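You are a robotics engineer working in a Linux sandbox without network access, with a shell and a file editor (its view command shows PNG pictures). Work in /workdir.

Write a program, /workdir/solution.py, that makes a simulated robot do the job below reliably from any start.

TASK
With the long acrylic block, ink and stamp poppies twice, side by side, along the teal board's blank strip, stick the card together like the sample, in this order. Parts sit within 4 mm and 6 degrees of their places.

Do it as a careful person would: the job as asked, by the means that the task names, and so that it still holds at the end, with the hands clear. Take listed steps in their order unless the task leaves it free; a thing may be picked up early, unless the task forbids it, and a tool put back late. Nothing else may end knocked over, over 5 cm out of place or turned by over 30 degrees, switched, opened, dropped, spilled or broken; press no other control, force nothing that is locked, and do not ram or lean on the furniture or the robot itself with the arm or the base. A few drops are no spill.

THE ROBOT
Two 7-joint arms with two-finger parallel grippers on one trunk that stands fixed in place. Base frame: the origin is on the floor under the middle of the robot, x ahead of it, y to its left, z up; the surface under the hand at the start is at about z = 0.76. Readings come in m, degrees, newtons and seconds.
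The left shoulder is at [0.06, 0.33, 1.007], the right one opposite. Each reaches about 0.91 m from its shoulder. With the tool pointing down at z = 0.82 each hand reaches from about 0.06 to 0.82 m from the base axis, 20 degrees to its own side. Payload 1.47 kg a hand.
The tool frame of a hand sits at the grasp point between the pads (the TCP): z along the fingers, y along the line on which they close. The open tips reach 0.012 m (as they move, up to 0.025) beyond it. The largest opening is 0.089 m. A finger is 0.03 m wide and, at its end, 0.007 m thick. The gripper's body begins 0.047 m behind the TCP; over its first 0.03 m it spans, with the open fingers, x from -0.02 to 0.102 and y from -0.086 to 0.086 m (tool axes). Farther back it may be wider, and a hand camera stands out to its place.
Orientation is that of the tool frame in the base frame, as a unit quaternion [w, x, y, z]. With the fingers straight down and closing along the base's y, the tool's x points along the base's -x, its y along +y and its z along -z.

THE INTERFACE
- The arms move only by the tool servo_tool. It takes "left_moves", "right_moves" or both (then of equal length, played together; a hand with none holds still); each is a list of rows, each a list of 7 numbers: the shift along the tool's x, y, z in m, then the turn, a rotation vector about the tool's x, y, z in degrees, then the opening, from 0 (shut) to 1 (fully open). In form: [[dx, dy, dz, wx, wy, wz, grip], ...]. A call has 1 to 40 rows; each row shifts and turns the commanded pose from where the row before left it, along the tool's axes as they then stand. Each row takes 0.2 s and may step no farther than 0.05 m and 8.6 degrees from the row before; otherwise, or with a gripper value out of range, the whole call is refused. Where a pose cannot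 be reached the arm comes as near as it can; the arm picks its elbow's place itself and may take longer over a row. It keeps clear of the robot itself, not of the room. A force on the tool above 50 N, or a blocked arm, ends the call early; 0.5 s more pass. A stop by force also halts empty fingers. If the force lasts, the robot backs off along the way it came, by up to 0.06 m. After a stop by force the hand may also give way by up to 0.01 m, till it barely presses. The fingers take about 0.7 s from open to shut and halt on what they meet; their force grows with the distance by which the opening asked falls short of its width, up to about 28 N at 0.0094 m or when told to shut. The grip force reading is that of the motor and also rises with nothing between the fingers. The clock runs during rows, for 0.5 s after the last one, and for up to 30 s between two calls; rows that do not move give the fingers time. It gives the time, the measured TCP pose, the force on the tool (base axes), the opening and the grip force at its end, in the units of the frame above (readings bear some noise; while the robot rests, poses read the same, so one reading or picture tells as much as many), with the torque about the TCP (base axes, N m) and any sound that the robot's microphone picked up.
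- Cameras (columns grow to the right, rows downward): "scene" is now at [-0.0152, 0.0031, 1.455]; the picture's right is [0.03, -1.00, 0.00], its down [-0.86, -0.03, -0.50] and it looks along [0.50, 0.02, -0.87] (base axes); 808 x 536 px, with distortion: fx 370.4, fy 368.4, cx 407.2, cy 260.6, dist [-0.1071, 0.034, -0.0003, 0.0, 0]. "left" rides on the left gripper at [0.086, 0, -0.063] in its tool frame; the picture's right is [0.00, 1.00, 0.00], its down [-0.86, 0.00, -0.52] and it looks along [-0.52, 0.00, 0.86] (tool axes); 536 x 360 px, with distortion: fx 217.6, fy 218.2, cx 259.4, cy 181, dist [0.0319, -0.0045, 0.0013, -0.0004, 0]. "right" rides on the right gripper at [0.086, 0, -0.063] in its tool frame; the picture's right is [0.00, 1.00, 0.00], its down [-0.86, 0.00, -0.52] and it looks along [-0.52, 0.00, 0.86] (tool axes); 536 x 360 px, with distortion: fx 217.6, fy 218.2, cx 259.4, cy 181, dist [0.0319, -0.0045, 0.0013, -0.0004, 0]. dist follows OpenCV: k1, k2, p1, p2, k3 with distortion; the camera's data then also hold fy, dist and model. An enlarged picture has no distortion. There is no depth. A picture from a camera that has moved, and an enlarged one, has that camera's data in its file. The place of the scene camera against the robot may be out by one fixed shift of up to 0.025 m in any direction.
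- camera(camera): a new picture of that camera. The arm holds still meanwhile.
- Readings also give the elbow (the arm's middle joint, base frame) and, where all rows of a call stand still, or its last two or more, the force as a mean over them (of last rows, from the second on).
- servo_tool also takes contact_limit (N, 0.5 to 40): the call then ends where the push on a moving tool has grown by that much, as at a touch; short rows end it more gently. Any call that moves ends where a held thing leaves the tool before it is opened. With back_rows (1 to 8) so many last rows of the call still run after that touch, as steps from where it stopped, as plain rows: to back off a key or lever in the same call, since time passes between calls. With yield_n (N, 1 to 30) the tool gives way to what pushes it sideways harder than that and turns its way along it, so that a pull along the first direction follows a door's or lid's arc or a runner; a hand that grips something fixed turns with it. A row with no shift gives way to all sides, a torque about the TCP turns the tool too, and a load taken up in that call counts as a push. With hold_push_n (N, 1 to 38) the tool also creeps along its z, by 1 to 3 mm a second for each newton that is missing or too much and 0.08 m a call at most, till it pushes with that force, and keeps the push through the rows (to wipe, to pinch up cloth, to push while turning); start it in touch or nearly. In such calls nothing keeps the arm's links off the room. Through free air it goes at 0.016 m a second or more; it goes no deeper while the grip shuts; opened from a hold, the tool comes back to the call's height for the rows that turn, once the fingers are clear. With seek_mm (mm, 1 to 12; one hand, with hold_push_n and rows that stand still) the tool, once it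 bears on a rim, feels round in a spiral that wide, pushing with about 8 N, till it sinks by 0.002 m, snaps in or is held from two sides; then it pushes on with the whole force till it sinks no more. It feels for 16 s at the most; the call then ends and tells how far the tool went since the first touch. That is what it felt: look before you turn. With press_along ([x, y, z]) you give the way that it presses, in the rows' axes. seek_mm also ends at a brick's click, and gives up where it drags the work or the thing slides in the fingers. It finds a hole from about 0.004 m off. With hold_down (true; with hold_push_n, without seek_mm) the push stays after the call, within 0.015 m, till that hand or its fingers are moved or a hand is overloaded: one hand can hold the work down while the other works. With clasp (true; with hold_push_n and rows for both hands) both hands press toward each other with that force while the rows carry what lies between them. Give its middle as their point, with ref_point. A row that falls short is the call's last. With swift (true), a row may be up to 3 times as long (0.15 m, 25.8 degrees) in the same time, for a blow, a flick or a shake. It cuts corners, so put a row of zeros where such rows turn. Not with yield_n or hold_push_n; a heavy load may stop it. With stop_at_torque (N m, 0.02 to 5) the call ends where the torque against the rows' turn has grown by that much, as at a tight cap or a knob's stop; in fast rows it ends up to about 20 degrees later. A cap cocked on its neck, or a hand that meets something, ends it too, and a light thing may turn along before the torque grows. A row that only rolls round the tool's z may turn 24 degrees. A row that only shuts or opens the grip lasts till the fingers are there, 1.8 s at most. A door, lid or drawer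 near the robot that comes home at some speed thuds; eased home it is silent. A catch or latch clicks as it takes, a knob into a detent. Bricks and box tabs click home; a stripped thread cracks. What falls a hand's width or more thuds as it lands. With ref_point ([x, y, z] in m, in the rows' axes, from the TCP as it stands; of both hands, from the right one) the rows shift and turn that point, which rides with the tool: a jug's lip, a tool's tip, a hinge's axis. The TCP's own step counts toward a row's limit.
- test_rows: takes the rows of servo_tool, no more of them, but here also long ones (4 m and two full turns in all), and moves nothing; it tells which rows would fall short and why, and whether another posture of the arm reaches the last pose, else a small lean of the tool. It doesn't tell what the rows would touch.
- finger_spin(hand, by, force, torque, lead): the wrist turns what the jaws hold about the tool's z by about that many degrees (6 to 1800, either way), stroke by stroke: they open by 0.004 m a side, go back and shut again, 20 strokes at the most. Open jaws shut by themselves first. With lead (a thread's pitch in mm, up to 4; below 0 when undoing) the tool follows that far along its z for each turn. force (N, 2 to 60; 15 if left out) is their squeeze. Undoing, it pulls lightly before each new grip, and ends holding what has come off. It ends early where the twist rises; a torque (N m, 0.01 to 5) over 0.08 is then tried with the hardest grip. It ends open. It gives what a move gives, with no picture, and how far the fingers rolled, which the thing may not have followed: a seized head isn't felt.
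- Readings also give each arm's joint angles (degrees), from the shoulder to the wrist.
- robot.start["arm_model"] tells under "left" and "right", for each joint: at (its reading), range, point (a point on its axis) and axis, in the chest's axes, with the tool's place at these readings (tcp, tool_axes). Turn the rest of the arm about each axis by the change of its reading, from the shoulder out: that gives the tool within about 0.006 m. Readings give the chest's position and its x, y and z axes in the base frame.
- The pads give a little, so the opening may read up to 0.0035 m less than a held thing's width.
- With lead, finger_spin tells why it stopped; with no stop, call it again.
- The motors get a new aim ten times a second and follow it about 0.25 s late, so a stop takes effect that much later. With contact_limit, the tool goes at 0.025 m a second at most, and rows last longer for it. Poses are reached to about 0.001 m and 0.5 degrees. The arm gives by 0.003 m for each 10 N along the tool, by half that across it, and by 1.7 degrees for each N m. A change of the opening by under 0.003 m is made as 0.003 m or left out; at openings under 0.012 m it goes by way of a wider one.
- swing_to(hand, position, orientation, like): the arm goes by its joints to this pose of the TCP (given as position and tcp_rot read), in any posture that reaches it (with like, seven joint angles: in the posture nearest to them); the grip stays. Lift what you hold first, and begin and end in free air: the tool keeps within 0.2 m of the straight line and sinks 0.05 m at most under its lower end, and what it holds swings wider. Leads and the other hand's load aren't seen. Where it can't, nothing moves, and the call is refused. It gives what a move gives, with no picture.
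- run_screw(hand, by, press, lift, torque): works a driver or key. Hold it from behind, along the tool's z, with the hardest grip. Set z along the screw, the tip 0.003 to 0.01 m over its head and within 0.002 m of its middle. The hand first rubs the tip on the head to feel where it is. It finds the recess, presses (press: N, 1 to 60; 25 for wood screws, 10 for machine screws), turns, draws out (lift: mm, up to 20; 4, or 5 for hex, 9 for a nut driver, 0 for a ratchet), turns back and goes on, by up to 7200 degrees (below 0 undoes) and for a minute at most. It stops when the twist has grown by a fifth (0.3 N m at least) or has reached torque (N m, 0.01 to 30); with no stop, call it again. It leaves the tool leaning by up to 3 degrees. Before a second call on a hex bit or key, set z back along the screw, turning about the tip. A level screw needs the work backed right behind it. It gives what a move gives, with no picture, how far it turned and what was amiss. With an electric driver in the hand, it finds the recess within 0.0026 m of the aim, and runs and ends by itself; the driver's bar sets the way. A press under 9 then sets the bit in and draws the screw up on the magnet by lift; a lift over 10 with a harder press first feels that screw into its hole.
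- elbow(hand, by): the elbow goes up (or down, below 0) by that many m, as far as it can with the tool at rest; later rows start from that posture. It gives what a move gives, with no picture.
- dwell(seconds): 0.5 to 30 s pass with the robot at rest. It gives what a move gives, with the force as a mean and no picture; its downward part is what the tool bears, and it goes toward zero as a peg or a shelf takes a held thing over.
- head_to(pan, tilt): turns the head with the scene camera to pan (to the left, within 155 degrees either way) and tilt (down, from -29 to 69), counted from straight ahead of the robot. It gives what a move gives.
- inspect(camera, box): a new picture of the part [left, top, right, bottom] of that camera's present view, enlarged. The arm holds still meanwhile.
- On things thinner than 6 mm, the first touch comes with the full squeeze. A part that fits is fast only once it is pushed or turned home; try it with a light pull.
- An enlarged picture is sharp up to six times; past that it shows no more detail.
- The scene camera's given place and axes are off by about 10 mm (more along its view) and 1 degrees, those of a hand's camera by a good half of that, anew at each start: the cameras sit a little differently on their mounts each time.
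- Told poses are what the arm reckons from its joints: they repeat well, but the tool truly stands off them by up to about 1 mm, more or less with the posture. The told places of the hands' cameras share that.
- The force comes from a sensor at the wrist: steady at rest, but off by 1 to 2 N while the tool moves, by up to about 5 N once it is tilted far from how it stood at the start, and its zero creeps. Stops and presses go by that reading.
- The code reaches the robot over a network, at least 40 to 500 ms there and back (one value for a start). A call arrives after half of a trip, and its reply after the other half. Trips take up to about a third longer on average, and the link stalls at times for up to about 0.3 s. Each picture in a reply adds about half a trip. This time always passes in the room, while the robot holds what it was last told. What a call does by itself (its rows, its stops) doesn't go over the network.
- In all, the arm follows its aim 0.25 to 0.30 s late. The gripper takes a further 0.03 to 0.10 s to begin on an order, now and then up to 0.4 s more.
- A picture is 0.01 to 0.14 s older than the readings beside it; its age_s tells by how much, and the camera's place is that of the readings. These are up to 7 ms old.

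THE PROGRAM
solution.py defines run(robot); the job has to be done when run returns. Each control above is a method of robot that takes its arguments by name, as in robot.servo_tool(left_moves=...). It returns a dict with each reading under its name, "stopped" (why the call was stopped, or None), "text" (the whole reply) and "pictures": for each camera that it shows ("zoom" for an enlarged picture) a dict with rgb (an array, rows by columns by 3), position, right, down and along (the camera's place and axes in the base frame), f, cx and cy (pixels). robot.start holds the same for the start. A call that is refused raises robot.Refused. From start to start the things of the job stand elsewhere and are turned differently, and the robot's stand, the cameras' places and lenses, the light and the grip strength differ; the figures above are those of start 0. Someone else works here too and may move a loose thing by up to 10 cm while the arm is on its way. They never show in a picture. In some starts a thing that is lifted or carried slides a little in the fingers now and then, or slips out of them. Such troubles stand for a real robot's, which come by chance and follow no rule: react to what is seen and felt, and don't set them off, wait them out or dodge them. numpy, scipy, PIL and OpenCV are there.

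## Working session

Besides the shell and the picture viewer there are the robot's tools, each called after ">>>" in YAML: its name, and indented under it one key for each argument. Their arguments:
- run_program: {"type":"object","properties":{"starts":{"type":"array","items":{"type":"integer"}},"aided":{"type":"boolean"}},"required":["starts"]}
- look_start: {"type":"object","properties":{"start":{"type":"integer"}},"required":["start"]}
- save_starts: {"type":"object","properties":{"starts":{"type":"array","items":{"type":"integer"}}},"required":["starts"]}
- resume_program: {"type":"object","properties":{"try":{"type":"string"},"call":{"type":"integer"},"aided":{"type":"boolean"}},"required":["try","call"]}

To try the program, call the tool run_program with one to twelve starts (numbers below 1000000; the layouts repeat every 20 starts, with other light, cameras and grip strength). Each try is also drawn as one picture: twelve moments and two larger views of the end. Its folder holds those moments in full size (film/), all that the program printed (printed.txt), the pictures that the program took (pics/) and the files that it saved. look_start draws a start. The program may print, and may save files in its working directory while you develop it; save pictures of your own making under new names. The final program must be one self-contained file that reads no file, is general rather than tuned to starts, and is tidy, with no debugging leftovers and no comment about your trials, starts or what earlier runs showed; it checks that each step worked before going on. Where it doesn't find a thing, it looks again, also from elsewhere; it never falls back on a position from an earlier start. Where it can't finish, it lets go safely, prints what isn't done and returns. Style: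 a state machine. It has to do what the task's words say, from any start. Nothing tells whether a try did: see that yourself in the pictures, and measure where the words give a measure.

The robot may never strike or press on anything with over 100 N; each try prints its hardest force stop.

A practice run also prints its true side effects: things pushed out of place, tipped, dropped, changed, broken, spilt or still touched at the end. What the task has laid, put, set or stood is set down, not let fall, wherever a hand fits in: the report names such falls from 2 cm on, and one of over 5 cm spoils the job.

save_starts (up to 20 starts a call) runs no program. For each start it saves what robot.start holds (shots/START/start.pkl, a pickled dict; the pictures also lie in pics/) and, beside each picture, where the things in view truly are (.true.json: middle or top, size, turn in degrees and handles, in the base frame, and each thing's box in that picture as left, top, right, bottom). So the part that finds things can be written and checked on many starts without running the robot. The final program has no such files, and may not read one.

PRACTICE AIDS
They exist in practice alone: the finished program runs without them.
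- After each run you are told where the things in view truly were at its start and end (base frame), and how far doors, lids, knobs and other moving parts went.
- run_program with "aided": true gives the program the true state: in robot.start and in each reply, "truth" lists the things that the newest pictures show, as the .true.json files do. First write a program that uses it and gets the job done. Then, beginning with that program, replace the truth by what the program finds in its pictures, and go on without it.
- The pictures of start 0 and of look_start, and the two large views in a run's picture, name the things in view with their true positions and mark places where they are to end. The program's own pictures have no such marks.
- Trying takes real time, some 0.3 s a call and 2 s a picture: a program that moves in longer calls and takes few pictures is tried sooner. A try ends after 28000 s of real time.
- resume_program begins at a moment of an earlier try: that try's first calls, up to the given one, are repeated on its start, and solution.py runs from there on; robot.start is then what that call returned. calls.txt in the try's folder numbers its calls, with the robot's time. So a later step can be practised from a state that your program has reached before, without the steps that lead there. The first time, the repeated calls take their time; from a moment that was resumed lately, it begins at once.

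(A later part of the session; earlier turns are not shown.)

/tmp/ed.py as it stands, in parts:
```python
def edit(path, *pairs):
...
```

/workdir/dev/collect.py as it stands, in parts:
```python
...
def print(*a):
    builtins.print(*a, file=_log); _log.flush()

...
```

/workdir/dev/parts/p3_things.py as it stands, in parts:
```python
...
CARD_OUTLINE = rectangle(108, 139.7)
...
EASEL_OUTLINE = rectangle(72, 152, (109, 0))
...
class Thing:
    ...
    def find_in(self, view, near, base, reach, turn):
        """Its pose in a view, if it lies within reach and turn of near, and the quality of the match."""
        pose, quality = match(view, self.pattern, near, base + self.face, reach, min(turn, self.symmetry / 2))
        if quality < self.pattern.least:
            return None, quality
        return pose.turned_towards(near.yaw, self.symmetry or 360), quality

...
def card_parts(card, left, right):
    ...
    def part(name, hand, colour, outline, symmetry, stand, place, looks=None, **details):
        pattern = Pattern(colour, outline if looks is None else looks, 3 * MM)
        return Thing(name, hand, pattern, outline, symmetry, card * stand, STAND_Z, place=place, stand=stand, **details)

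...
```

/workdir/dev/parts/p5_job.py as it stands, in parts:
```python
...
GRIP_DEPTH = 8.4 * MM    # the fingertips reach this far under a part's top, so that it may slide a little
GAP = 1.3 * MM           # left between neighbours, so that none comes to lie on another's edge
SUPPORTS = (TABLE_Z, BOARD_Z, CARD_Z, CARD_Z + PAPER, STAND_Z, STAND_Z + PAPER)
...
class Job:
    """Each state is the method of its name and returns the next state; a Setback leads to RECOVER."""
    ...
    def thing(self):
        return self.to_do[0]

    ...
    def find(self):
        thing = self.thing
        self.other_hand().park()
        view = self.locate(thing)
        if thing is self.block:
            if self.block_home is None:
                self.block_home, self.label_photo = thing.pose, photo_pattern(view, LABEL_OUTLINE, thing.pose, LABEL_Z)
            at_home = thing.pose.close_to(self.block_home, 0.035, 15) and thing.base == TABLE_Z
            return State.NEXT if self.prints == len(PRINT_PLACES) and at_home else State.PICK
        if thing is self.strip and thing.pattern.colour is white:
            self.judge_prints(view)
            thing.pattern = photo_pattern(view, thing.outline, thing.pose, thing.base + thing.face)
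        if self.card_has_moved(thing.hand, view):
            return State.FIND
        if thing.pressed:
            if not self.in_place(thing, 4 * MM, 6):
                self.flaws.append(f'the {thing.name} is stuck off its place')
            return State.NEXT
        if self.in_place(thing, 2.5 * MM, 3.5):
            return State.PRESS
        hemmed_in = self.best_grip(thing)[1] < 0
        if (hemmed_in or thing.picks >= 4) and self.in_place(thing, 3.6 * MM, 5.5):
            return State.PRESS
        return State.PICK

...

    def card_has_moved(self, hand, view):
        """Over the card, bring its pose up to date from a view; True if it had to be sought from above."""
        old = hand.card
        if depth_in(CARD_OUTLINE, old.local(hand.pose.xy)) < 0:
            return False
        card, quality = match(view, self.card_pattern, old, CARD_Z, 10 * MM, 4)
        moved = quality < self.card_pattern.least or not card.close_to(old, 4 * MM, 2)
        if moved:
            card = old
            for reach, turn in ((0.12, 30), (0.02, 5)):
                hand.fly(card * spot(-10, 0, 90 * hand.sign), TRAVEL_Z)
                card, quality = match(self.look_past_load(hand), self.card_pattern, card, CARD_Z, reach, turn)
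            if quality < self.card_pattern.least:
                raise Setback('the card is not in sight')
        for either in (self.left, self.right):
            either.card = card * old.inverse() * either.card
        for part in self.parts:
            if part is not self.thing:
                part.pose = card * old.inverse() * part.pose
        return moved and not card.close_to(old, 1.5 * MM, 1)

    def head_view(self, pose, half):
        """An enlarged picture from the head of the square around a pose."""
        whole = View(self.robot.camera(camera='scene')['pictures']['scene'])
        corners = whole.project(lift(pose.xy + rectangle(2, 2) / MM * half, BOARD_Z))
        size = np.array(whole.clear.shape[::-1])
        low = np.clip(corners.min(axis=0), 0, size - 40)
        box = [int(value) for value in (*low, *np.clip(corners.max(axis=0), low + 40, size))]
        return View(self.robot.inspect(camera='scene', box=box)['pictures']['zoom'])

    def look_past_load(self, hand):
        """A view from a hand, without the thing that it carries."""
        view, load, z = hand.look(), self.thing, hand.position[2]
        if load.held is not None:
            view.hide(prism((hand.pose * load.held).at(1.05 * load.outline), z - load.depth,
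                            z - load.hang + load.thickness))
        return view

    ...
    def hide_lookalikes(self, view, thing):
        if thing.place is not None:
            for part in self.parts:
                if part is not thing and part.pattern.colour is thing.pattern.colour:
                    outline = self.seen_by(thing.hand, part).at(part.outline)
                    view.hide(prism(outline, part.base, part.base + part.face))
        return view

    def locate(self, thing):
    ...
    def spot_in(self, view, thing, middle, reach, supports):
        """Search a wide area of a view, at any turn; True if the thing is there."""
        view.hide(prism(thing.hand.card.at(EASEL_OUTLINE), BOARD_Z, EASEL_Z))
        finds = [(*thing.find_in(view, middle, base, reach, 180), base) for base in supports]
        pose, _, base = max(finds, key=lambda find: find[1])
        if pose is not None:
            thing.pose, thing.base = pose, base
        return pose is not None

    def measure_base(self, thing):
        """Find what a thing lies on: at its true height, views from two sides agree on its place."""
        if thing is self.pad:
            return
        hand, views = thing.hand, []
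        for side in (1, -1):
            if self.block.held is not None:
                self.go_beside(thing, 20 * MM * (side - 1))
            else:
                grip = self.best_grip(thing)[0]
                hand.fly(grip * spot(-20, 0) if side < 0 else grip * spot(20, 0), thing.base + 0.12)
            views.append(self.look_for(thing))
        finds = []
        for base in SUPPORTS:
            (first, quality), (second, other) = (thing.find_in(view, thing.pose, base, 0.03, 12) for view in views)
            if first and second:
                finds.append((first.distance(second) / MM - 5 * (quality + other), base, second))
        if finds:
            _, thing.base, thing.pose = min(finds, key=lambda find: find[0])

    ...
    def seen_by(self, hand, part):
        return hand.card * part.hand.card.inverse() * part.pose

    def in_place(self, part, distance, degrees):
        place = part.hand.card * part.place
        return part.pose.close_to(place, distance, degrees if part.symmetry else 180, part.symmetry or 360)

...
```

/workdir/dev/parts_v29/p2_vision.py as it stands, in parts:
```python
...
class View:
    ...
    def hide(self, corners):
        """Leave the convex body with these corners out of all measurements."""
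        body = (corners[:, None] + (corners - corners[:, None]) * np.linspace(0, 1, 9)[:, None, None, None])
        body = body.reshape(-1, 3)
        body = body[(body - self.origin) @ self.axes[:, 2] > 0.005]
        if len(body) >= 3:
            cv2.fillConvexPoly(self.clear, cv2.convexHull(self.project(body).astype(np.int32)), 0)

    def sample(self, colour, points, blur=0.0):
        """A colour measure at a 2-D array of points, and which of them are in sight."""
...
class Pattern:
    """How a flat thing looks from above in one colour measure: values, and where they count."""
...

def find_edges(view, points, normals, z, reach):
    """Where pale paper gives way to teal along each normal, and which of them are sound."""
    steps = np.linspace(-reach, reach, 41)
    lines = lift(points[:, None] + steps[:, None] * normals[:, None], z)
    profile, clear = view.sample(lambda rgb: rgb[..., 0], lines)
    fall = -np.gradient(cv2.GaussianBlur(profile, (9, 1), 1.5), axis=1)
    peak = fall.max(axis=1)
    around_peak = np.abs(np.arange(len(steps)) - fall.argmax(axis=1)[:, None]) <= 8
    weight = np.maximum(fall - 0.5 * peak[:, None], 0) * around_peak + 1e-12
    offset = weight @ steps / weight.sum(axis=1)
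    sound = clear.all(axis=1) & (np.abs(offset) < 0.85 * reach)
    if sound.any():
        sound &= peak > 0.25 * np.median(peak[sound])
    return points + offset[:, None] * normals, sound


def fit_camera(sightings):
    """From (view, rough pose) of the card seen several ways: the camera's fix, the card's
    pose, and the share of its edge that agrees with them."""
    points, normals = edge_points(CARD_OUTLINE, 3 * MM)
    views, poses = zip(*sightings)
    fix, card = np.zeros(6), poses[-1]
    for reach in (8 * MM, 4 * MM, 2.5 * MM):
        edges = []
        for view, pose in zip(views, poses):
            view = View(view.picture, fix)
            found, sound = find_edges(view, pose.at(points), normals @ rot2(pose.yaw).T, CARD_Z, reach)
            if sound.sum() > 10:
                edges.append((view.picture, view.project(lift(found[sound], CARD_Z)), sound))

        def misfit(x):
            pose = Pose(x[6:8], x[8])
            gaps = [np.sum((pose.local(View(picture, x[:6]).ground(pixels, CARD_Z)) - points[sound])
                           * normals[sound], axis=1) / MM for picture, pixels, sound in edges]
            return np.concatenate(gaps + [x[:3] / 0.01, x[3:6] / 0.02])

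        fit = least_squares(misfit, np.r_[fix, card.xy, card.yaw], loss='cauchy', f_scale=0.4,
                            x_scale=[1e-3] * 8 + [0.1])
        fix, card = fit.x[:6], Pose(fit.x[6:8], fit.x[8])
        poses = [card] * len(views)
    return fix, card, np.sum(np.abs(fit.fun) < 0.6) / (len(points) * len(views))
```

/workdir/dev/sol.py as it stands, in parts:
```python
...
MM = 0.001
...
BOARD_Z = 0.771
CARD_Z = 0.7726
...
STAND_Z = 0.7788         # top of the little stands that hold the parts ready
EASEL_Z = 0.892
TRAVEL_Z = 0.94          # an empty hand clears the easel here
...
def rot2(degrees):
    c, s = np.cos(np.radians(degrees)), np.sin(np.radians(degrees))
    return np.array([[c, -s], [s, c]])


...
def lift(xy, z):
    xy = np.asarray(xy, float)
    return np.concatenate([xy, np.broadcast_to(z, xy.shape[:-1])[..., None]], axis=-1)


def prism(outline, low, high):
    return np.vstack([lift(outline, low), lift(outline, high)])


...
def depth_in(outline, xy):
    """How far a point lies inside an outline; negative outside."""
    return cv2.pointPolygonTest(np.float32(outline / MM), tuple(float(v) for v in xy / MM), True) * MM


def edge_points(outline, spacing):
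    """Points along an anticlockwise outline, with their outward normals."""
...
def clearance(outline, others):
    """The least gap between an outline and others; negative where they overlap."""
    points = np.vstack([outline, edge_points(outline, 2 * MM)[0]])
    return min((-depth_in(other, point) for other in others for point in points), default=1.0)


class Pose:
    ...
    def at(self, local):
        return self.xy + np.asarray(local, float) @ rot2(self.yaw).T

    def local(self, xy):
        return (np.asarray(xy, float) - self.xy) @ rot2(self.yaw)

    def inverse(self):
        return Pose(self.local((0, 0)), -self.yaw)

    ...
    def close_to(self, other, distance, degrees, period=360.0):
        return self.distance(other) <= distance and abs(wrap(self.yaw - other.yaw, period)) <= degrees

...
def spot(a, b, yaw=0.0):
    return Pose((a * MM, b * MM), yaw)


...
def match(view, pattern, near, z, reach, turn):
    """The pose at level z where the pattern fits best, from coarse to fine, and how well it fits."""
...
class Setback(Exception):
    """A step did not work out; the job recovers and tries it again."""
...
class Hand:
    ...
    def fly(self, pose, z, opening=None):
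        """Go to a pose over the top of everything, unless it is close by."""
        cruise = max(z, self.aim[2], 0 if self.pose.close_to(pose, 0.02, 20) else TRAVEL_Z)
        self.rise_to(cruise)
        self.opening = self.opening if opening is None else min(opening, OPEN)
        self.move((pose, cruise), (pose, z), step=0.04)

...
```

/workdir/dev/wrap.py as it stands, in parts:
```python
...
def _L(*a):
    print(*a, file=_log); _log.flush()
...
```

```bash
cd /workdir; cat runs/03[0-8]_start*/log.txt | grep -E "^   see " | python3 -c "
import sys,re,collections,numpy as np
D=collections.defaultdict(list)
for l in sys.stdin:
    m=re.match(r'\s+see (.*?) (\(.*?\)|None) q (\S+)',l)
    D[m[1]].append(float(m[3]))
for k,v in D.items(): print(k,len(v),np.histogram(v,[-1,.4,.5,.6,.65,.7,.75,.8,.85,.9,1.01])[0])
"; grep -n -B3 -A40 "^PICK orange poppy's centre" runs/038_start0/log.txt | cut -c1-150 | head -90
```

```text
acrylic block 64 [16 12 13  1  1  5 16  0  0  0]
ink pad 20 [ 0  0  0  0  0  0  5 11  4  0]
strip 32 [ 0  0  0  0  0  0  0  3  3 26]
lower border 16 [ 0  0  0  0  0  0  0  0  0 16]
upper border 16 [ 0  0  0  0  0  0  0  0  0 16]
orange poppy 16 [0 0 0 0 0 0 2 3 4 7]
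red poppy 16 [ 0  0  0  0  0  0  0  1  4 11]
banner 16 [ 0  0  0  0  0  0  0  0  0 16]
orange poppy's centre 271 [25 23 85 46 22 23 20 15 12  0]
red poppy's centre 24 [0 0 0 0 0 6 2 8 6 2]
553-FIND orange poppy's centre call 496 t 658.4 cpu 37
554-   pic 95 call 499
555-   see orange poppy's centre (275.5,185.8,0.5) q 0.86 near (275.2,186.7,0.5) base 778.8 card (-15.8,125.1,0.0)
556:PICK orange poppy's centre call 499 t 662.9 cpu 37
557-   settle off [0.3, -0.0, 0.0] yaw 0.3 n 504 j7 -49.3
558-   touch False at [275.1, 185.8, 801.3] tip 775.4 low 801.3 F [0.0, 0.1, 0.2]
559-      true blank strip: (306, 60, 774, -91, 0)
560-      true red dotted border: (270, 59, 774, -89, 0)
561-      true green banner: (253, 92, 774, -88, 0)
562-      true red paper poppy: (253, 39, 775, -92, 6)
563-      true orange paper poppy: (255, 8, 775, -93, 6)
564-      true black poppy centre: (276, 258, 781, -90, 0)
565-      true black poppy centre: (276, 186, 781, -89, 0)
566-      true cream card base: (292, 60, 772, -90, 0)
567-      true teal layout board: (332, 60, 769, -90, 0)
568-   open 8.0 gap 12.0 gf 18.4 at [275.4, 185.7, 801.6] F [0.0, -0.1, -0.2]
569-   pic 96 call 507
570-   see orange poppy's centre (274.2,185.8,0.5) q 0.82 near (275.5,185.8,0.5) base 778.8 card (-17.0,125.1,-0.0)
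571-   held (0.1,1.2,-90.3) hang 22.8 gap 12.0 gf 18.4
572-      true black poppy centre: (275, 186, 794, -89, 0)
573-LAY orange poppy's centre call 508 t 673.0 cpu 37
574-   aim (-39.2,-51.3,0.0)
575-      true black poppy centre: (309, 10, 794, -89, 0)
576-      true black poppy centre: (254, 10, 794, -89, 0)
577-   aim (-39.2,-51.3,0.0)
578-      true black poppy centre: (254, 9, 789, -89, 0)
579-   pic 97 call 512
580-      true black poppy centre: (254, 10, 788, -89, 0)
581-   match pale (294.3,58.8,-1.1) rel (1.9,-2.1,-1.6) q 0.91
582-   aim (-39.2,-51.3,0.0)
583-      true black poppy centre: (276, 258, 781, -90, 0)
584-      true black poppy centre: (254, 8, 789, -90, 0)
585-   aim (-39.2,-51.3,0.0)
586-      true black poppy centre: (254, 9, 789, -90, 0)
587-      true black poppy centre: (255, 9, 788, -90, 0)
588-      true black poppy centre: (255, 8, 788, -91, 0)
589-      true black poppy centre: (255, 9, 789, -91, 0)
590-   settle off [0.0, 0.2, 0.7] yaw 0.1 n 517 j7 -32.0
591-      true red paper poppy: (253, 39, 775, -92, 5)
592-      true orange paper poppy: (255, 8, 775, -93, 4)
593-      true black poppy centre: (255, 8, 783, -91, 1)
594-   touch True at [255.2, 8.1, 803.2] tip 777.2 low 801.4 F [-0.2, 0.1, 1.4]
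595-      true orange paper poppy: (257, 8, 776, -93, 0)
596-      true black poppy centre: (276, 258, 781, -90, 0)
--
602-   pic 98 call 522
603-   see orange poppy's centre (254.3,9.1,-1.0) q 0.85 near (254.0,8.3,-1.0) base 775.0 card (-39.0,-50.4,0.1)
604-   match pale (293.0,58.8,-0.5) rel (-1.2,-0.0,0.6) q 0.80
605:PICK orange poppy's centre call 522 t 688.4 cpu 38
606-   settle off [0.5, -0.1, 0.4] yaw -0.2 n 527 j7 -32.5
607-      true red dotted border: (270, 59, 774, -90, 0)
608-      true red dotted border: (341, 59, 774, -90, 0)
609-      true orange paper poppy: (256, 9, 776, -93, 0)
610-      true black poppy centre: (263, 6, 783, -98, 112)
611-   touch True at [254.6, 9.6, 803.0] tip 777.1 low 797.5 F [0.2, 0.0, 1.3]
612-      true orange paper poppy: (256, 9, 776, -93, 1)
613-      true orange paper poppy: (252, 8, 774, -93, 0)
614-      true black poppy centre: (256, 5, 781, -92, 92)
615-      true cream card base: (292, 59, 772, -90, 0)
616-   open 8.0 gap 6.8 gf 0.0 at [254.6, 9.6, 802.9] F [-0.2, 0.1, -0.3]
617-   SETBACK pick the fingers missed the orange poppy's centre
618-RECOVER orange poppy's centre call 530 t 698.0 cpu 38
619-      true black poppy centre: (256, 5, 781, -93, 94)
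620-   pic 99 call 534
621-   see orange poppy's centre None q 0.53 near (254.3,9.1,-1.0) base 760.0
622-   see orange poppy's centre None q 0.48 near (254.3,9.1,-1.0) base 772.6
623-   see orange poppy's centre None q 0.46 near (254.3,9.1,-1.0) base 778.8
624-   pic 100 call 536
625-   see orange poppy's centre None q 0.56 near (254.3,9.1,-1.0) base 760.0
626-   see orange poppy's centre None q 0.47 near (254.3,9.1,-1.0) base 772.6
627-   see orange poppy's centre None q 0.55 near (254.3,9.1,-1.0) base 778.8
628-   pic 101 call 538
629-   see orange poppy's centre None q 0.47 near (254.3,9.1,-1.0) base 760.0
630-   see orange poppy's centre None q 0.45 near (254.3,9.1,-1.0) base 772.6
631-   see orange poppy's centre None q 0.44 near (254.3,9.1,-1.0) base 778.8
632-   pic 102 call 541
633-   pic 103 call 542
634-   see orange poppy's centre (439.7,-28.1,-1.0) q 0.63 near (254.3,9.1,-1.0) base 775.0 card (147.4,-85.6,-0.5)
635-      true sample card easel: (422, 62, 832, -83, 2)
636-   pic 104 call 544
637-      true sample card easel: (421, 61, 831, -82, 0)
638-   pic 105 call 547
639-   see orange poppy's centre None q 0.58 near (439.7,-28.1,-1.0) base 760.0
640-   see orange poppy's centre (441.5,-10.1,-1.0) q 0.61 near (439.7,-28.1,-1.0) base 760.0 card (149.1,-67.7,-0.5)
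641-   see orange poppy's centre None q 0.57 near (439.7,-28.1,-1.0) base 771.0
642-   see orange poppy's centre (441.0,-17.4,-1.0) q 0.62 near (439.7,-28.1,-1.0) base 771.0 card (148.7,-74.9,-0.5)
643-   see orange poppy's centre None q 0.57 near (439.7,-28.1,-1.0) base 772.6
644-   see orange poppy's centre (441.0,-18.2,-1.0) q 0.62 near (439.7,-28.1,-1.0) base 772.6 card (148.7,-75.8,-0.5)
645-   see orange poppy's centre None q 0.56 near (439.7,-28.1,-1.0) base 775.0
--
```

```bash
cd /workdir/dev/parts; PYTHONPATH=.. python3 - <<'EOF'
from ed import edit
edit('p2_vision.py',
(('def find_edges(', 'def fit_camera('), '''def find_edges(view, card, points, normals, reach):
    """Where the pale card gives way to teal near these points of its outline,
    which of them are in sight, and which of those show a sound edge."""
    points, normals = card.at(points), normals @ rot2(card.yaw).T
    steps = np.linspace(-reach, reach, 41)
    lines = lift(points[:, None] + steps[:, None] * normals[:, None], CARD_Z)
    profile, clear = view.sample(lambda rgb: rgb[..., 0], lines)
    fall = -np.gradient(cv2.GaussianBlur(profile, (9, 1), 1.5), axis=1)
    around_peak = np.abs(np.arange(len(steps)) - fall.argmax(axis=1)[:, None]) <= 8
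    weight = np.maximum(fall - 0.5 * fall.max(axis=1)[:, None], 0) * around_peak + 1e-12
    offset = weight @ steps / weight.sum(axis=1)
    in_sight = clear.all(axis=1)
    sound = in_sight & (np.abs(offset) < 0.85 * reach) & (profile[:, 0] > 1.2 * profile[:, -1])
    return points + offset[:, None] * normals, in_sight, sound


def fit_card(view, near):
    """The card's exact pose from its edges; None unless both long and short ones bear it out."""
    points, normals = edge_points(CARD_OUTLINE, 1.5 * MM)
    change = np.zeros(3)

    def gaps(x):
        return np.sum(((near * spot(*x)).local(found) - points) * normals, axis=1) / MM

    for reach in (3.5 * MM, 1.5 * MM):
        found, in_sight, sound = find_edges(view, near * spot(*change), points, normals, reach)
        change = least_squares(lambda x: np.r_[gaps(x)[sound], 0.3 * x], change, loss='cauchy', f_scale=0.4).x
    agree = sound & (np.abs(gaps(change)) < 0.7)
    if all(np.sum(agree & side) >= max(4, np.sum(in_sight & side) / 2) for side in np.abs(normals.T) > 0.5):
        return near * spot(*change)
    return None


'''),
('found, sound = find_edges(view, pose.at(points), normals @ rot2(pose.yaw).T, CARD_Z, reach)','found, _, sound = find_edges(view, pose, points, normals, reach)'),
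)
edit('p5_job.py',
(('    def card_has_moved(', '    def head_view('), '''    def card_has_moved(self, hand, view):
        """Over the card, bring its pose up to date from a view; True if it was far off."""
        old = hand.card
        if depth_in(CARD_OUTLINE, old.local(hand.pose.xy)) < 0:
            return False
        for part in self.parts:
            if part.held is None:
                self.hide_part(view, hand, part)
        card = fit_card(view, old) or self.seek_card(hand)
        for either in (self.left, self.right):
            either.card = card * old.inverse() * either.card
        for part in self.parts:
            if part is not self.thing:
                part.pose = card * old.inverse() * part.pose
        return not card.close_to(old, 4 * MM, 3)

    def seek_card(self, hand):
        """Find the card anew, from high above."""
        card = hand.card
        for reach, turn in ((0.12, 30), (0.02, 5)):
            hand.fly(card * spot(-10, 0, 90 * hand.sign), TRAVEL_Z)
            view = self.look_past_load(hand)
            card, quality = match(view, self.card_pattern, card, CARD_Z, reach, turn)
        if quality < self.card_pattern.least:
            raise Setback('the card is not in sight')
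        return fit_card(view, card) or card

'''),
('''                    outline = self.seen_by(thing.hand, part).at(part.outline)
                    view.hide(prism(outline, part.base, part.base + part.face))
        return view
''','''                    self.hide_part(view, thing.hand, part)
        return view

    def hide_part(self, view, hand, part):
        view.hide(prism(self.seen_by(hand, part).at(part.outline), part.base, part.base + part.thickness))
'''),
(('        view.hide(prism(thing.hand.card.at(EASEL_OUTLINE)', '    def measure_base('), '''        easel = thing.hand.card.at(EASEL_OUTLINE)
        view.hide(prism(easel, BOARD_Z, EASEL_Z))
        finds = [(*thing.find_in(view, middle, base, reach, 180), base) for base in supports]
        pose, _, base = max(finds, key=lambda find: find[1])
        if pose is None or depth_in(easel, pose.xy) > -15 * MM:
            return False
        thing.pose, thing.base = pose, base
        return True

'''),
('GAP = 1.3 * MM ','GAP = 1.8 * MM '),
('self.in_place(thing, 2.5 * MM, 3.5)','self.in_place(thing, 3.2 * MM, 4.8)'),
('self.in_place(thing, 3.6 * MM, 5.5)','self.in_place(thing, 3.8 * MM, 5.7)'),
)
edit('p3_things.py',
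('pattern = Pattern(colour, outline if looks is None else looks, 3 * MM)','pattern = Pattern(colour, outline if looks is None else looks, 3 * MM, least=0.67)'),
)
EOF
cd ..; cat >> wrap.py <<'EOF'
_fit = fit_card
def fit_card(view, near):
    r = _fit(view, near); _L(f'   cardfit {r} rel {r and near.inverse()*r}'); return r
_find = Job.find
def _f(j):
    r = _find(j); t = j.thing
    if t.place is not None and t.base < STAND_Z - MM:
        o = [j.seen_by(t.hand, p).at(p.outline) for p in j.parts if p.pressed and p is not t and p is not t.beneath and not p.beneath]
        _L(f'   LAID {t.name} pressed {t.pressed} err {(t.hand.card*t.place).inverse()*t.pose} gap {clearance(t.pose.at(t.outline), o)*1000:.1f}')
    return r
Job.find = _f
EOF
./build.sh
```

```text
1264 sol.py
```

>>> run_program:
  starts: [0,1,3,4,5,6,7,12]
  aided: true

```text
start 0: the program ran to its end; ended at 914 s after 703 calls; force stops 0; side effects: none; picture: runs/040_start0/film.png
truly, at the start (base frame, m): long acrylic block middle [0.509, -0.301, 0.772], turned 161.0 degrees; blank strip middle [0.287, -0.112, 0.78], turned -90.0 degrees; red dotted border middle [0.365, -0.112, 0.78], turned -90.0 degrees; red dotted border middle [0.407, -0.112, 0.78], turned -90.0 degrees; green banner middle [0.403, 0.22, 0.78], turned -90.0 degrees; red paper poppy middle [0.343, 0.258, 0.78], turned -90.0 degrees; orange paper poppy middle [0.343, 0.186, 0.78], turned -90.0 degrees; black poppy centre middle [0.279, 0.258, 0.781], turned -90.0 degrees; black poppy centre middle [0.279, 0.186, 0.781], turned -90.0 degrees; black ink pad middle [0.371, -0.318, 0.769], turned 0.0 degrees; poppy field cling stamp middle [0.509, -0.301, 0.762], turned -19.0 degrees; sample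 card easel middle [0.404, 0.06, 0.831], turned -90.0 degrees; teal layout board middle [0.335, 0.06, 0.769], turned -90.0 degrees; cream card base middle [0.295, 0.06, 0.772], turned -90.0 degrees; dragonfly cling stamp middle [0.646, 0.248, 0.767], turned -79.0 degrees; grid paper middle [0.636, 0.098, 0.763], its own corners [[0.497, 0.314, 0.763], [0.496, -0.118, 0.763], [0.775, -0.119, 0.763], [0.776, 0.313, 0.763]], 100% lying open
truly, at the end (base frame, m): long acrylic block middle [0.509, -0.302, 0.772], turned 160.0 degrees; blank strip middle [0.306, 0.059, 0.774], turned -90.0 degrees; red dotted border middle [0.27, 0.059, 0.774], turned -90.0 degrees; red dotted border middle [0.341, 0.06, 0.774], turned -89.0 degrees; green banner middle [0.251, 0.092, 0.774], turned -91.0 degrees; red paper poppy middle [0.25, 0.04, 0.774], turned -90.0 degrees; orange paper poppy middle [0.251, 0.007, 0.774], turned -95.0 degrees; black poppy centre middle [0.251, 0.038, 0.777], turned -90.0 degrees; black poppy centre middle [0.252, 0.008, 0.777], turned -89.0 degrees; stamp cleaner spray trigger middle [0.498, -0.62, 0.94], turned to -0.0 degrees (shut 0.0, open 20.0); stamp cleaner spray middle [0.525, -0.635, 0.872], turned -30.0 degrees; black ink pad middle [0.365, -0.317, 0.769], turned 0.0 degrees; stamp scrub pad middle [0.545, -0.5, 0.767], turned -93.0 degrees; plate of the stamping platform middle [0.576, 0.62, 0.775], turned to -0.2 degrees (shut 0.0, open 108.0); butterfly cling stamp middle [0.58, 0.62, 0.77], turned 90.0 degrees; poppy field cling stamp middle [0.509, -0.301, 0.762], turned -20.0 degrees
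truly, parts that move: stamp cleaner spray trigger turns from 0 (shut) to 20 (open) degrees: -0 at the start, -0 to -0 on the way, -0 at the end; plate of the stamping platform turns from 0 (shut) to 108 (open) degrees: -0.2 at the start, -0.2 to -0.2 on the way, -0.2 at the end; poppy stamp case lid turns from 0 (shut) to 184 (open) degrees: -0 at the start, -0 to -0 on the way, -0 at the end
ink: stopped in row 3 (right hand): the held thing left the tool; the commanded pose is now the measured one
recover: stopped in row 1 (right hand): the held thing left the tool; the commanded pose is now the measured one
The card is stamped and stuck together.

start 1: the program ran to its end; ended at 656 s after 603 calls; force stops 0; side effects: none; picture: runs/040_start1/film.png
truly, at the start (base frame, m): long acrylic block middle [0.522, -0.349, 0.772], turned -148.0 degrees; blank strip middle [0.287, -0.162, 0.78], turned -90.0 degrees; red dotted border middle [0.365, -0.162, 0.78], turned -90.0 degrees; red dotted border middle [0.407, -0.162, 0.78], turned -90.0 degrees; green banner middle [0.403, 0.17, 0.78], turned -90.0 degrees; red paper poppy middle [0.343, 0.208, 0.78], turned -90.0 degrees; orange paper poppy middle [0.343, 0.136, 0.78], turned -90.0 degrees; black poppy centre middle [0.279, 0.208, 0.781], turned -90.0 degrees; black poppy centre middle [0.279, 0.136, 0.781], turned -90.0 degrees; sample card easel middle [0.404, 0.01, 0.831], turned -90.0 degrees; grid paper middle [0.636, 0.048, 0.763], its own corners [[0.497, 0.264, 0.763], [0.496, -0.168, 0.763], [0.775, -0.169, 0.763], [0.776, 0.263, 0.763]], 100% lying open; folded white card base middle [0.654, 0.072, 0.764], its own corners [[0.603, 0.142, 0.765], [0.603, 0.002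, 0.765], [0.603, 0.002, 0.764], [0.603, 0.142, 0.764]], 52% lying open; white card strip middle [0.652, 0.045, 0.765], its own corners [[0.625, 0.116, 0.766], [0.622, -0.024, 0.765], [0.679, -0.025, 0.765], [0.682, 0.114, 0.766]], 100% lying open; dragonfly cling stamp middle [0.646, 0.198, 0.767], turned -79.0 degrees; black ink pad middle [0.349, -0.322, 0.769], turned -10.0 degrees; teal layout board middle [0.335, 0.01, 0.769], turned -90.0 degrees
truly, at the end (base frame, m): long acrylic block middle [0.522, -0.349, 0.772], turned -148.0 degrees; blank strip middle [0.306, 0.009, 0.774], turned -90.0 degrees; red dotted border middle [0.269, 0.009, 0.774], turned -90.0 degrees; red dotted border middle [0.341, 0.01, 0.774], turned -90.0 degrees; green banner middle [0.252, 0.042, 0.774], turned -90.0 degrees; red paper poppy middle [0.251, -0.011, 0.774], turned -91.0 degrees; orange paper poppy middle [0.25, -0.042, 0.774], turned -90.0 degrees; black poppy centre middle [0.252, -0.011, 0.777], turned -90.0 degrees; black poppy centre middle [0.25, -0.042, 0.777], turned -90.0 degrees; stamp cleaner spray trigger middle [0.498, -0.67, 0.94], turned to -0.0 degrees (shut 0.0, open 20.0); stamp cleaner spray middle [0.525, -0.685, 0.872], turned -30.0 degrees; black ink pad middle [0.347, -0.321, 0.769], turned -10.0 degrees; stamp scrub pad middle [0.545, -0.55, 0.767], turned -93.0 degrees; plate of the stamping platform middle [0.576, 0.57, 0.775], turned to -0.2 degrees (shut 0.0, open 108.0); poppy field cling stamp middle [0.522, -0.349, 0.762], turned 32.0 degrees; butterfly cling stamp middle [0.58, 0.57, 0.77], turned 90.0 degrees
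truly, parts that move: plate of the stamping platform turns from 0 (shut) to 108 (open) degrees: -0.2 at the start, -0.2 to -0.2 on the way, -0.2 at the end; stamp cleaner spray trigger turns from 0 (shut) to 20 (open) degrees: -0 at the start, -0 to -0 on the way, -0 at the end; poppy stamp case lid turns from 0 (shut) to 184 (open) degrees: -0 at the start, -0 to -0 on the way, -0 at the end
The card is stamped and stuck together.

start 3: the program ran to its end; ended at 844 s after 638 calls; force stops 0; side effects: none; picture: runs/040_start3/film.png
truly, at the start (base frame, m): long acrylic block middle [0.694, -0.15, 0.772], turned -21.0 degrees; blank strip middle [0.437, -0.012, 0.78], turned -90.0 degrees; red dotted border middle [0.515, -0.012, 0.78], turned -90.0 degrees; red dotted border middle [0.557, -0.012, 0.78], turned -90.0 degrees; green banner middle [0.553, 0.32, 0.78], turned -90.0 degrees; red paper poppy middle [0.493, 0.358, 0.78], turned -90.0 degrees; orange paper poppy middle [0.493, 0.286, 0.78], turned -90.0 degrees; black poppy centre middle [0.429, 0.358, 0.781], turned -90.0 degrees; black poppy centre middle [0.429, 0.286, 0.781], turned -90.0 degrees; sample card easel middle [0.554, 0.16, 0.831], turned -90.0 degrees; cream card base middle [0.445, 0.16, 0.772], turned -90.0 degrees; black ink pad middle [0.511, -0.225, 0.769], turned -3.0 degrees; teal layout board middle [0.485, 0.16, 0.769], turned -90.0 degrees; dragonfly cling stamp middle [0.796, 0.348, 0.767], turned -79.0 degrees; poppy stamp case lid middle [0.849, 0.4, 0.777], turned to -0.0 degrees (shut 0.0, open 184.0); poppy stamp case middle [0.848, 0.403, 0.77], turned -79.0 degrees
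truly, at the end (base frame, m): long acrylic block middle [0.695, -0.15, 0.772], turned -21.0 degrees; blank strip middle [0.458, 0.16, 0.774], turned -89.0 degrees; red dotted border middle [0.421, 0.16, 0.774], turned -90.0 degrees; red dotted border middle [0.494, 0.16, 0.774], turned -90.0 degrees; green banner middle [0.403, 0.191, 0.774], turned -90.0 degrees; red paper poppy middle [0.402, 0.138, 0.774], turned -90.0 degrees; orange paper poppy middle [0.402, 0.107, 0.774], turned -91.0 degrees; black poppy centre middle [0.403, 0.138, 0.777], turned -91.0 degrees; black poppy centre middle [0.402, 0.105, 0.777], turned -89.0 degrees; stamp cleaner spray trigger middle [0.648, -0.52, 0.94], turned to -0.0 degrees (shut 0.0, open 20.0); stamp cleaner spray middle [0.675, -0.535, 0.872], turned -30.0 degrees; black ink pad middle [0.509, -0.225, 0.769], turned -2.0 degrees
truly, parts that move: poppy stamp case lid turns from 0 (shut) to 184 (open) degrees: -0 at the start, -0 to -0 on the way, -0 at the end; stamp cleaner spray trigger turns from 0 (shut) to 20 (open) degrees: -0 at the start, -0 to -0 on the way, -0 at the end
The card is stamped and stuck together.

start 4: the program ran to its end; ended at 775 s after 533 calls; force stops 0; side effects: none; picture: runs/040_start4/film.png
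truly, at the start (base frame, m): long acrylic block middle [0.49, -0.26, 0.772], turned 104.0 degrees; blank strip middle [0.287, -0.062, 0.78], turned -90.0 degrees; red dotted border middle [0.365, -0.062, 0.78], turned -90.0 degrees; red dotted border middle [0.407, -0.062, 0.78], turned -90.0 degrees; green banner middle [0.403, 0.27, 0.78], turned -90.0 degrees; red paper poppy middle [0.343, 0.308, 0.78], turned -90.0 degrees; orange paper poppy middle [0.343, 0.236, 0.78], turned -90.0 degrees; black poppy centre middle [0.279, 0.308, 0.781], turned -90.0 degrees; black poppy centre middle [0.279, 0.236, 0.781], turned -90.0 degrees; sample card easel middle [0.404, 0.11, 0.831], turned -90.0 degrees; black ink pad middle [0.369, -0.273, 0.769], turned 4.0 degrees; poppy field cling stamp middle [0.491, -0.259, 0.762], turned -76.0 degrees; teal layout board middle [0.335, 0.11, 0.769], turned -90.0 degrees; cream card base middle [0.295, 0.11, 0.772], turned -90.0 degrees; dragonfly cling stamp middle [0.646, 0.298, 0.767], turned -79.0 degrees; grid paper middle [0.636, 0.148, 0.763], its own corners [[0.497, 0.364, 0.763], [0.496, -0.068, 0.763], [0.775, -0.069, 0.763], [0.776, 0.363, 0.763]], 100% lying open
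truly, at the end (base frame, m): long acrylic block middle [0.49, -0.26, 0.772], turned 104.0 degrees; blank strip middle [0.308, 0.11, 0.774], turned -89.0 degrees; red dotted border middle [0.48, 0.187, 0.769], turned -33.0 degrees; red dotted border middle [0.407, -0.062, 0.78], turned -90.0 degrees; green banner middle [0.403, 0.27, 0.78], turned -90.0 degrees; red paper poppy middle [0.343, 0.308, 0.78], turned -90.0 degrees; orange paper poppy middle [0.343, 0.236, 0.78], turned -90.0 degrees; black poppy centre middle [0.279, 0.308, 0.781], turned -90.0 degrees; black poppy centre middle [0.279, 0.236, 0.781], turned -90.0 degrees; stamp cleaner spray trigger middle [0.498, -0.57, 0.94], turned to -0.0 degrees (shut 0.0, open 20.0); stamp cleaner spray middle [0.525, -0.585, 0.872], turned -30.0 degrees; stamp scrub pad middle [0.545, -0.45, 0.767], turned -93.0 degrees; black ink pad middle [0.365, -0.274, 0.769], turned 5.0 degrees; plate of the stamping platform middle [0.576, 0.67, 0.775], turned to -0.2 degrees (shut 0.0, open 108.0); butterfly cling stamp middle [0.58, 0.67, 0.77], turned 90.0 degrees; poppy field cling stamp middle [0.49, -0.259, 0.762], turned -76.0 degrees
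truly, parts that move: plate of the stamping platform turns from 0 (shut) to 108 (open) degrees: -0.2 at the start, -0.2 to -0.2 on the way, -0.2 at the end; stamp cleaner spray trigger turns from 0 (shut) to 20 (open) degrees: -0 at the start, -0 to -0 on the way, -0 at the end
put_back: stopped in row 15 (right hand): the held thing left the tool; the commanded pose is now the measured one
put_back: the acrylic block slipped out
ink: nothing bore the push
find: the lower border is not seen clearly
find: the right arm fell short
recover: the right arm fell short
recover: the right arm fell short
recover: the right arm fell short
recover: the right arm fell short
recover: the right arm fell short
recover: the right arm fell short
recover: the right arm fell short
Not done: the upper border is not stuck on; the orange poppy is not stuck on; the red poppy is not stuck on; the banner is not stuck on; the orange poppy's centre is not stuck on; the red poppy's centre is not stuck on.

start 5: the program ran to its end; ended at 739 s after 649 calls; force stops 0; side effects: none; picture: runs/040_start5/film.png
truly, at the start (base frame, m): long acrylic block middle [0.677, -0.235, 0.772], turned 105.0 degrees; blank strip middle [0.437, -0.062, 0.78], turned -90.0 degrees; red dotted border middle [0.515, -0.062, 0.78], turned -90.0 degrees; red dotted border middle [0.557, -0.062, 0.78], turned -90.0 degrees; green banner middle [0.553, 0.27, 0.78], turned -90.0 degrees; red paper poppy middle [0.493, 0.308, 0.78], turned -90.0 degrees; orange paper poppy middle [0.493, 0.236, 0.78], turned -90.0 degrees; black poppy centre middle [0.429, 0.308, 0.781], turned -90.0 degrees; black poppy centre middle [0.429, 0.236, 0.781], turned -90.0 degrees; sample card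 easel middle [0.554, 0.11, 0.831], turned -90.0 degrees; cream card base middle [0.445, 0.11, 0.772], turned -90.0 degrees; teal layout board middle [0.485, 0.11, 0.769], turned -90.0 degrees; black ink pad middle [0.525, -0.235, 0.769], turned -10.0 degrees; poppy field cling stamp middle [0.677, -0.235, 0.762], turned -75.0 degrees
truly, at the end (base frame, m): long acrylic block middle [0.678, -0.235, 0.772], turned 106.0 degrees; blank strip middle [0.46, 0.111, 0.774], turned -90.0 degrees; red dotted border middle [0.424, 0.11, 0.774], turned -91.0 degrees; red dotted border middle [0.495, 0.11, 0.774], turned -90.0 degrees; green banner middle [0.406, 0.142, 0.774], turned -91.0 degrees; red paper poppy middle [0.405, 0.09, 0.774], turned -89.0 degrees; orange paper poppy middle [0.404, 0.058, 0.774], turned -90.0 degrees; black poppy centre middle [0.404, 0.091, 0.777], turned -101.0 degrees; black poppy centre middle [0.405, 0.058, 0.777], turned -90.0 degrees; stamp cleaner spray trigger middle [0.648, -0.57, 0.94], turned to -0.0 degrees (shut 0.0, open 20.0); stamp cleaner spray middle [0.675, -0.585, 0.872], turned -30.0 degrees; black ink pad middle [0.527, -0.234, 0.769], turned -10.0 degrees
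truly, parts that move: stamp cleaner spray trigger turns from 0 (shut) to 20 (open) degrees: -0 at the start, -0 to -0 on the way, -0 at the end; poppy stamp case lid turns from 0 (shut) to 184 (open) degrees: -0 at the start, -0 to -0 on the way, -0 at the end
The card is stamped and stuck together.

start 6: the program ran to its end; ended at 720 s after 602 calls; force stops 0; side effects: none; picture: runs/040_start6/film.png
truly, at the start (base frame, m): long acrylic block middle [0.499, -0.415, 0.772], turned -10.0 degrees; blank strip middle [0.287, -0.162, 0.78], turned -90.0 degrees; red dotted border middle [0.365, -0.162, 0.78], turned -90.0 degrees; red dotted border middle [0.407, -0.162, 0.78], turned -90.0 degrees; green banner middle [0.403, 0.17, 0.78], turned -90.0 degrees; red paper poppy middle [0.343, 0.208, 0.78], turned -90.0 degrees; orange paper poppy middle [0.343, 0.136, 0.78], turned -90.0 degrees; black poppy centre middle [0.279, 0.208, 0.781], turned -90.0 degrees; black poppy centre middle [0.279, 0.136, 0.781], turned -90.0 degrees; sample card easel middle [0.404, 0.01, 0.831], turned -90.0 degrees; black ink pad middle [0.342, -0.335, 0.769], turned -9.0 degrees; teal layout board middle [0.335, 0.01, 0.769], turned -90.0 degrees; cream card base middle [0.295, 0.01, 0.772], turned -90.0 degrees; poppy field cling stamp middle [0.499, -0.415, 0.762], turned 170.0 degrees; grid paper middle [0.636, 0.048, 0.763], its own corners [[0.497, 0.264, 0.763], [0.496, -0.168, 0.763], [0.775, -0.169, 0.763], [0.776, 0.263, 0.763]], 100% lying open; white card strip middle [0.652, 0.045, 0.765], its own corners [[0.625, 0.116, 0.766], [0.622, -0.024, 0.765], [0.679, -0.025, 0.765], [0.682, 0.114, 0.766]], 100% lying open
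truly, at the end (base frame, m): long acrylic block middle [0.499, -0.415, 0.772], turned -10.0 degrees; blank strip middle [0.31, 0.01, 0.774], turned -91.0 degrees; red dotted border middle [0.273, 0.011, 0.774], turned -90.0 degrees; red dotted border middle [0.347, 0.009, 0.774], turned -90.0 degrees; green banner middle [0.256, 0.042, 0.774], turned -90.0 degrees; red paper poppy middle [0.253, -0.01, 0.774], turned -91.0 degrees; orange paper poppy middle [0.254, -0.041, 0.774], turned -91.0 degrees; black poppy centre middle [0.255, -0.012, 0.777], turned -90.0 degrees; black poppy centre middle [0.253, -0.041, 0.777], turned -91.0 degrees; stamp cleaner spray trigger middle [0.498, -0.67, 0.94], turned to -0.0 degrees (shut 0.0, open 20.0); stamp cleaner spray middle [0.525, -0.685, 0.872], turned -30.0 degrees; black ink pad middle [0.338, -0.336, 0.769], turned -8.0 degrees; poppy field cling stamp middle [0.499, -0.416, 0.762], turned 170.0 degrees; stamp scrub pad middle [0.545, -0.55, 0.767], turned -93.0 degrees; plate of the stamping platform middle [0.576, 0.57, 0.775], turned to -0.2 degrees (shut 0.0, open 108.0); butterfly cling stamp middle [0.58, 0.57, 0.77], turned 90.0 degrees
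truly, parts that move: stamp cleaner spray trigger turns from 0 (shut) to 20 (open) degrees: -0 at the start, -0 to -0 on the way, -0 at the end; plate of the stamping platform turns from 0 (shut) to 108 (open) degrees: -0.2 at the start, -0.2 to -0.2 on the way, -0.2 at the end; poppy stamp case lid turns from 0 (shut) to 184 (open) degrees: -0 at the start, -0 to -0 on the way, -0 at the end
The card is stamped and stuck together.

start 7: the program ran to its end; ended at 747 s after 634 calls; force stops 0; side effects: none; picture: runs/040_start7/film.png
truly, at the start (base frame, m): long acrylic block middle [0.592, -0.325, 0.772], turned 92.0 degrees; blank strip middle [0.337, -0.112, 0.78], turned -90.0 degrees; red dotted border middle [0.415, -0.112, 0.78], turned -90.0 degrees; red dotted border middle [0.457, -0.112, 0.78], turned -90.0 degrees; green banner middle [0.453, 0.22, 0.78], turned -90.0 degrees; red paper poppy middle [0.393, 0.258, 0.78], turned -90.0 degrees; orange paper poppy middle [0.393, 0.186, 0.78], turned -90.0 degrees; black poppy centre middle [0.329, 0.258, 0.781], turned -90.0 degrees; black poppy centre middle [0.329, 0.186, 0.781], turned -90.0 degrees; sample card easel middle [0.454, 0.06, 0.831], turned -90.0 degrees; teal layout board middle [0.385, 0.06, 0.769], turned -90.0 degrees; cream card base middle [0.345, 0.06, 0.772], turned -90.0 degrees; grid paper middle [0.686, 0.098, 0.763], its own corners [[0.547, 0.314, 0.763], [0.546, -0.118, 0.763], [0.825, -0.119, 0.763], [0.826, 0.313, 0.763]], 100% lying open; folded white card base middle [0.704, 0.122, 0.764], its own corners [[0.653, 0.192, 0.765], [0.653, 0.052, 0.765], [0.653, 0.052, 0.764], [0.653, 0.192, 0.764]], 52% lying open; poppy stamp case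 lid middle [0.749, 0.3, 0.777], turned to -0.0 degrees (shut 0.0, open 184.0); black ink pad middle [0.408, -0.281, 0.769], turned -5.0 degrees
truly, at the end (base frame, m): long acrylic block middle [0.593, -0.326, 0.772], turned 92.0 degrees; blank strip middle [0.356, 0.06, 0.774], turned -90.0 degrees; red dotted border middle [0.32, 0.06, 0.774], turned -90.0 degrees; red dotted border middle [0.391, 0.059, 0.774], turned -90.0 degrees; green banner middle [0.302, 0.092, 0.774], turned -90.0 degrees; red paper poppy middle [0.3, 0.038, 0.774], turned -90.0 degrees; orange paper poppy middle [0.3, 0.009, 0.774], turned -90.0 degrees; black poppy centre middle [0.302, 0.038, 0.777], turned -90.0 degrees; black poppy centre middle [0.302, 0.009, 0.777], turned -90.0 degrees; stamp cleaner spray trigger middle [0.548, -0.62, 0.94], turned to -0.0 degrees (shut 0.0, open 20.0); stamp cleaner spray middle [0.575, -0.635, 0.872], turned -30.0 degrees; black ink pad middle [0.411, -0.279, 0.769], turned -4.0 degrees; stamp scrub pad middle [0.595, -0.5, 0.767], turned -93.0 degrees; plate of the stamping platform middle [0.626, 0.62, 0.775], turned to -0.2 degrees (shut 0.0, open 108.0); butterfly cling stamp middle [0.63, 0.62, 0.77], turned 90.0 degrees; poppy field cling stamp middle [0.593, -0.325, 0.762], turned -88.0 degrees
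truly, parts that move: poppy stamp case lid turns from 0 (shut) to 184 (open) degrees: -0 at the start, -0 to -0 on the way, -0 at the end; plate of the stamping platform turns from 0 (shut) to 108 (open) degrees: -0.2 at the start, -0.2 to -0.2 on the way, -0.2 at the end; stamp cleaner spray trigger turns from 0 (shut) to 20 (open) degrees: -0 at the start, -0 to -0 on the way, -0 at the end
The card is stamped and stuck together.

start 12: the program ran to its end; ended at 947 s after 621 calls; force stops 0; side effects: none; picture: runs/040_start12/film.png
truly, at the start (base frame, m): long acrylic block middle [0.533, -0.257, 0.772], turned 44.0 degrees; blank strip middle [0.287, -0.112, 0.78], turned -90.0 degrees; red dotted border middle [0.365, -0.112, 0.78], turned -90.0 degrees; red dotted border middle [0.407, -0.112, 0.78], turned -90.0 degrees; green banner middle [0.403, 0.22, 0.78], turned -90.0 degrees; red paper poppy middle [0.343, 0.258, 0.78], turned -90.0 degrees; orange paper poppy middle [0.343, 0.186, 0.78], turned -90.0 degrees; black poppy centre middle [0.279, 0.258, 0.781], turned -90.0 degrees; black poppy centre middle [0.279, 0.186, 0.781], turned -90.0 degrees; sample card easel middle [0.404, 0.06, 0.831], turned -90.0 degrees; teal layout board middle [0.335, 0.06, 0.769], turned -90.0 degrees; cream card base middle [0.295, 0.06, 0.772], turned -90.0 degrees; black ink pad middle [0.332, -0.272, 0.769], turned -8.0 degrees; dragonfly cling stamp middle [0.645, 0.255, 0.767], turned -79.0 degrees; grid paper middle [0.634, 0.104, 0.763], its own corners [[0.495, 0.321, 0.763], [0.494, -0.111, 0.763], [0.773, -0.112, 0.763], [0.774, 0.32, 0.763]], 100% lying open; poppy field cling stamp middle [0.533, -0.257, 0.762],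 turned -136.0 degrees
truly, at the end (base frame, m): long acrylic block middle [0.533, -0.257, 0.772], turned 44.0 degrees; blank strip middle [0.308, 0.059, 0.774], turned -89.0 degrees; red dotted border middle [0.272, 0.059, 0.774], turned -90.0 degrees; red dotted border middle [0.345, 0.06, 0.774], turned -90.0 degrees; green banner middle [0.255, 0.092, 0.774], turned -90.0 degrees; red paper poppy middle [0.253, 0.038, 0.774], turned -90.0 degrees; orange paper poppy middle [0.254, 0.007, 0.774], turned -95.0 degrees; black poppy centre middle [0.255, 0.039, 0.777], turned -89.0 degrees; black poppy centre middle [0.255, 0.008, 0.777], turned -90.0 degrees; stamp cleaner spray trigger middle [0.498, -0.62, 0.94], turned to -0.0 degrees (shut 0.0, open 20.0); stamp cleaner spray middle [0.525, -0.635, 0.872], turned -30.0 degrees; stamp scrub pad middle [0.545, -0.5, 0.767], turned -93.0 degrees; black ink pad middle [0.332, -0.269, 0.769], turned -6.0 degrees; plate of the stamping platform middle [0.576, 0.62, 0.775], turned to -0.2 degrees (shut 0.0, open 108.0); butterfly cling stamp middle [0.58, 0.62, 0.77], turned 90.0 degrees; stamping platform middle [0.588, 0.62, 0.77], turned -90.0 degrees
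truly, parts that move: plate of the stamping platform turns from 0 (shut) to 108 (open) degrees: -0.2 at the start, -0.2 to -0.2 on the way, -0.2 at the end; stamp cleaner spray trigger turns from 0 (shut) to 20 (open) degrees: -0 at the start, -0 to -0 on the way, -0 at the end; poppy stamp case lid turns from 0 (shut) to 184 (open) degrees: -0 at the start, -0 to -0 on the way, -0 at the end
The card is stamped and stuck together.
```

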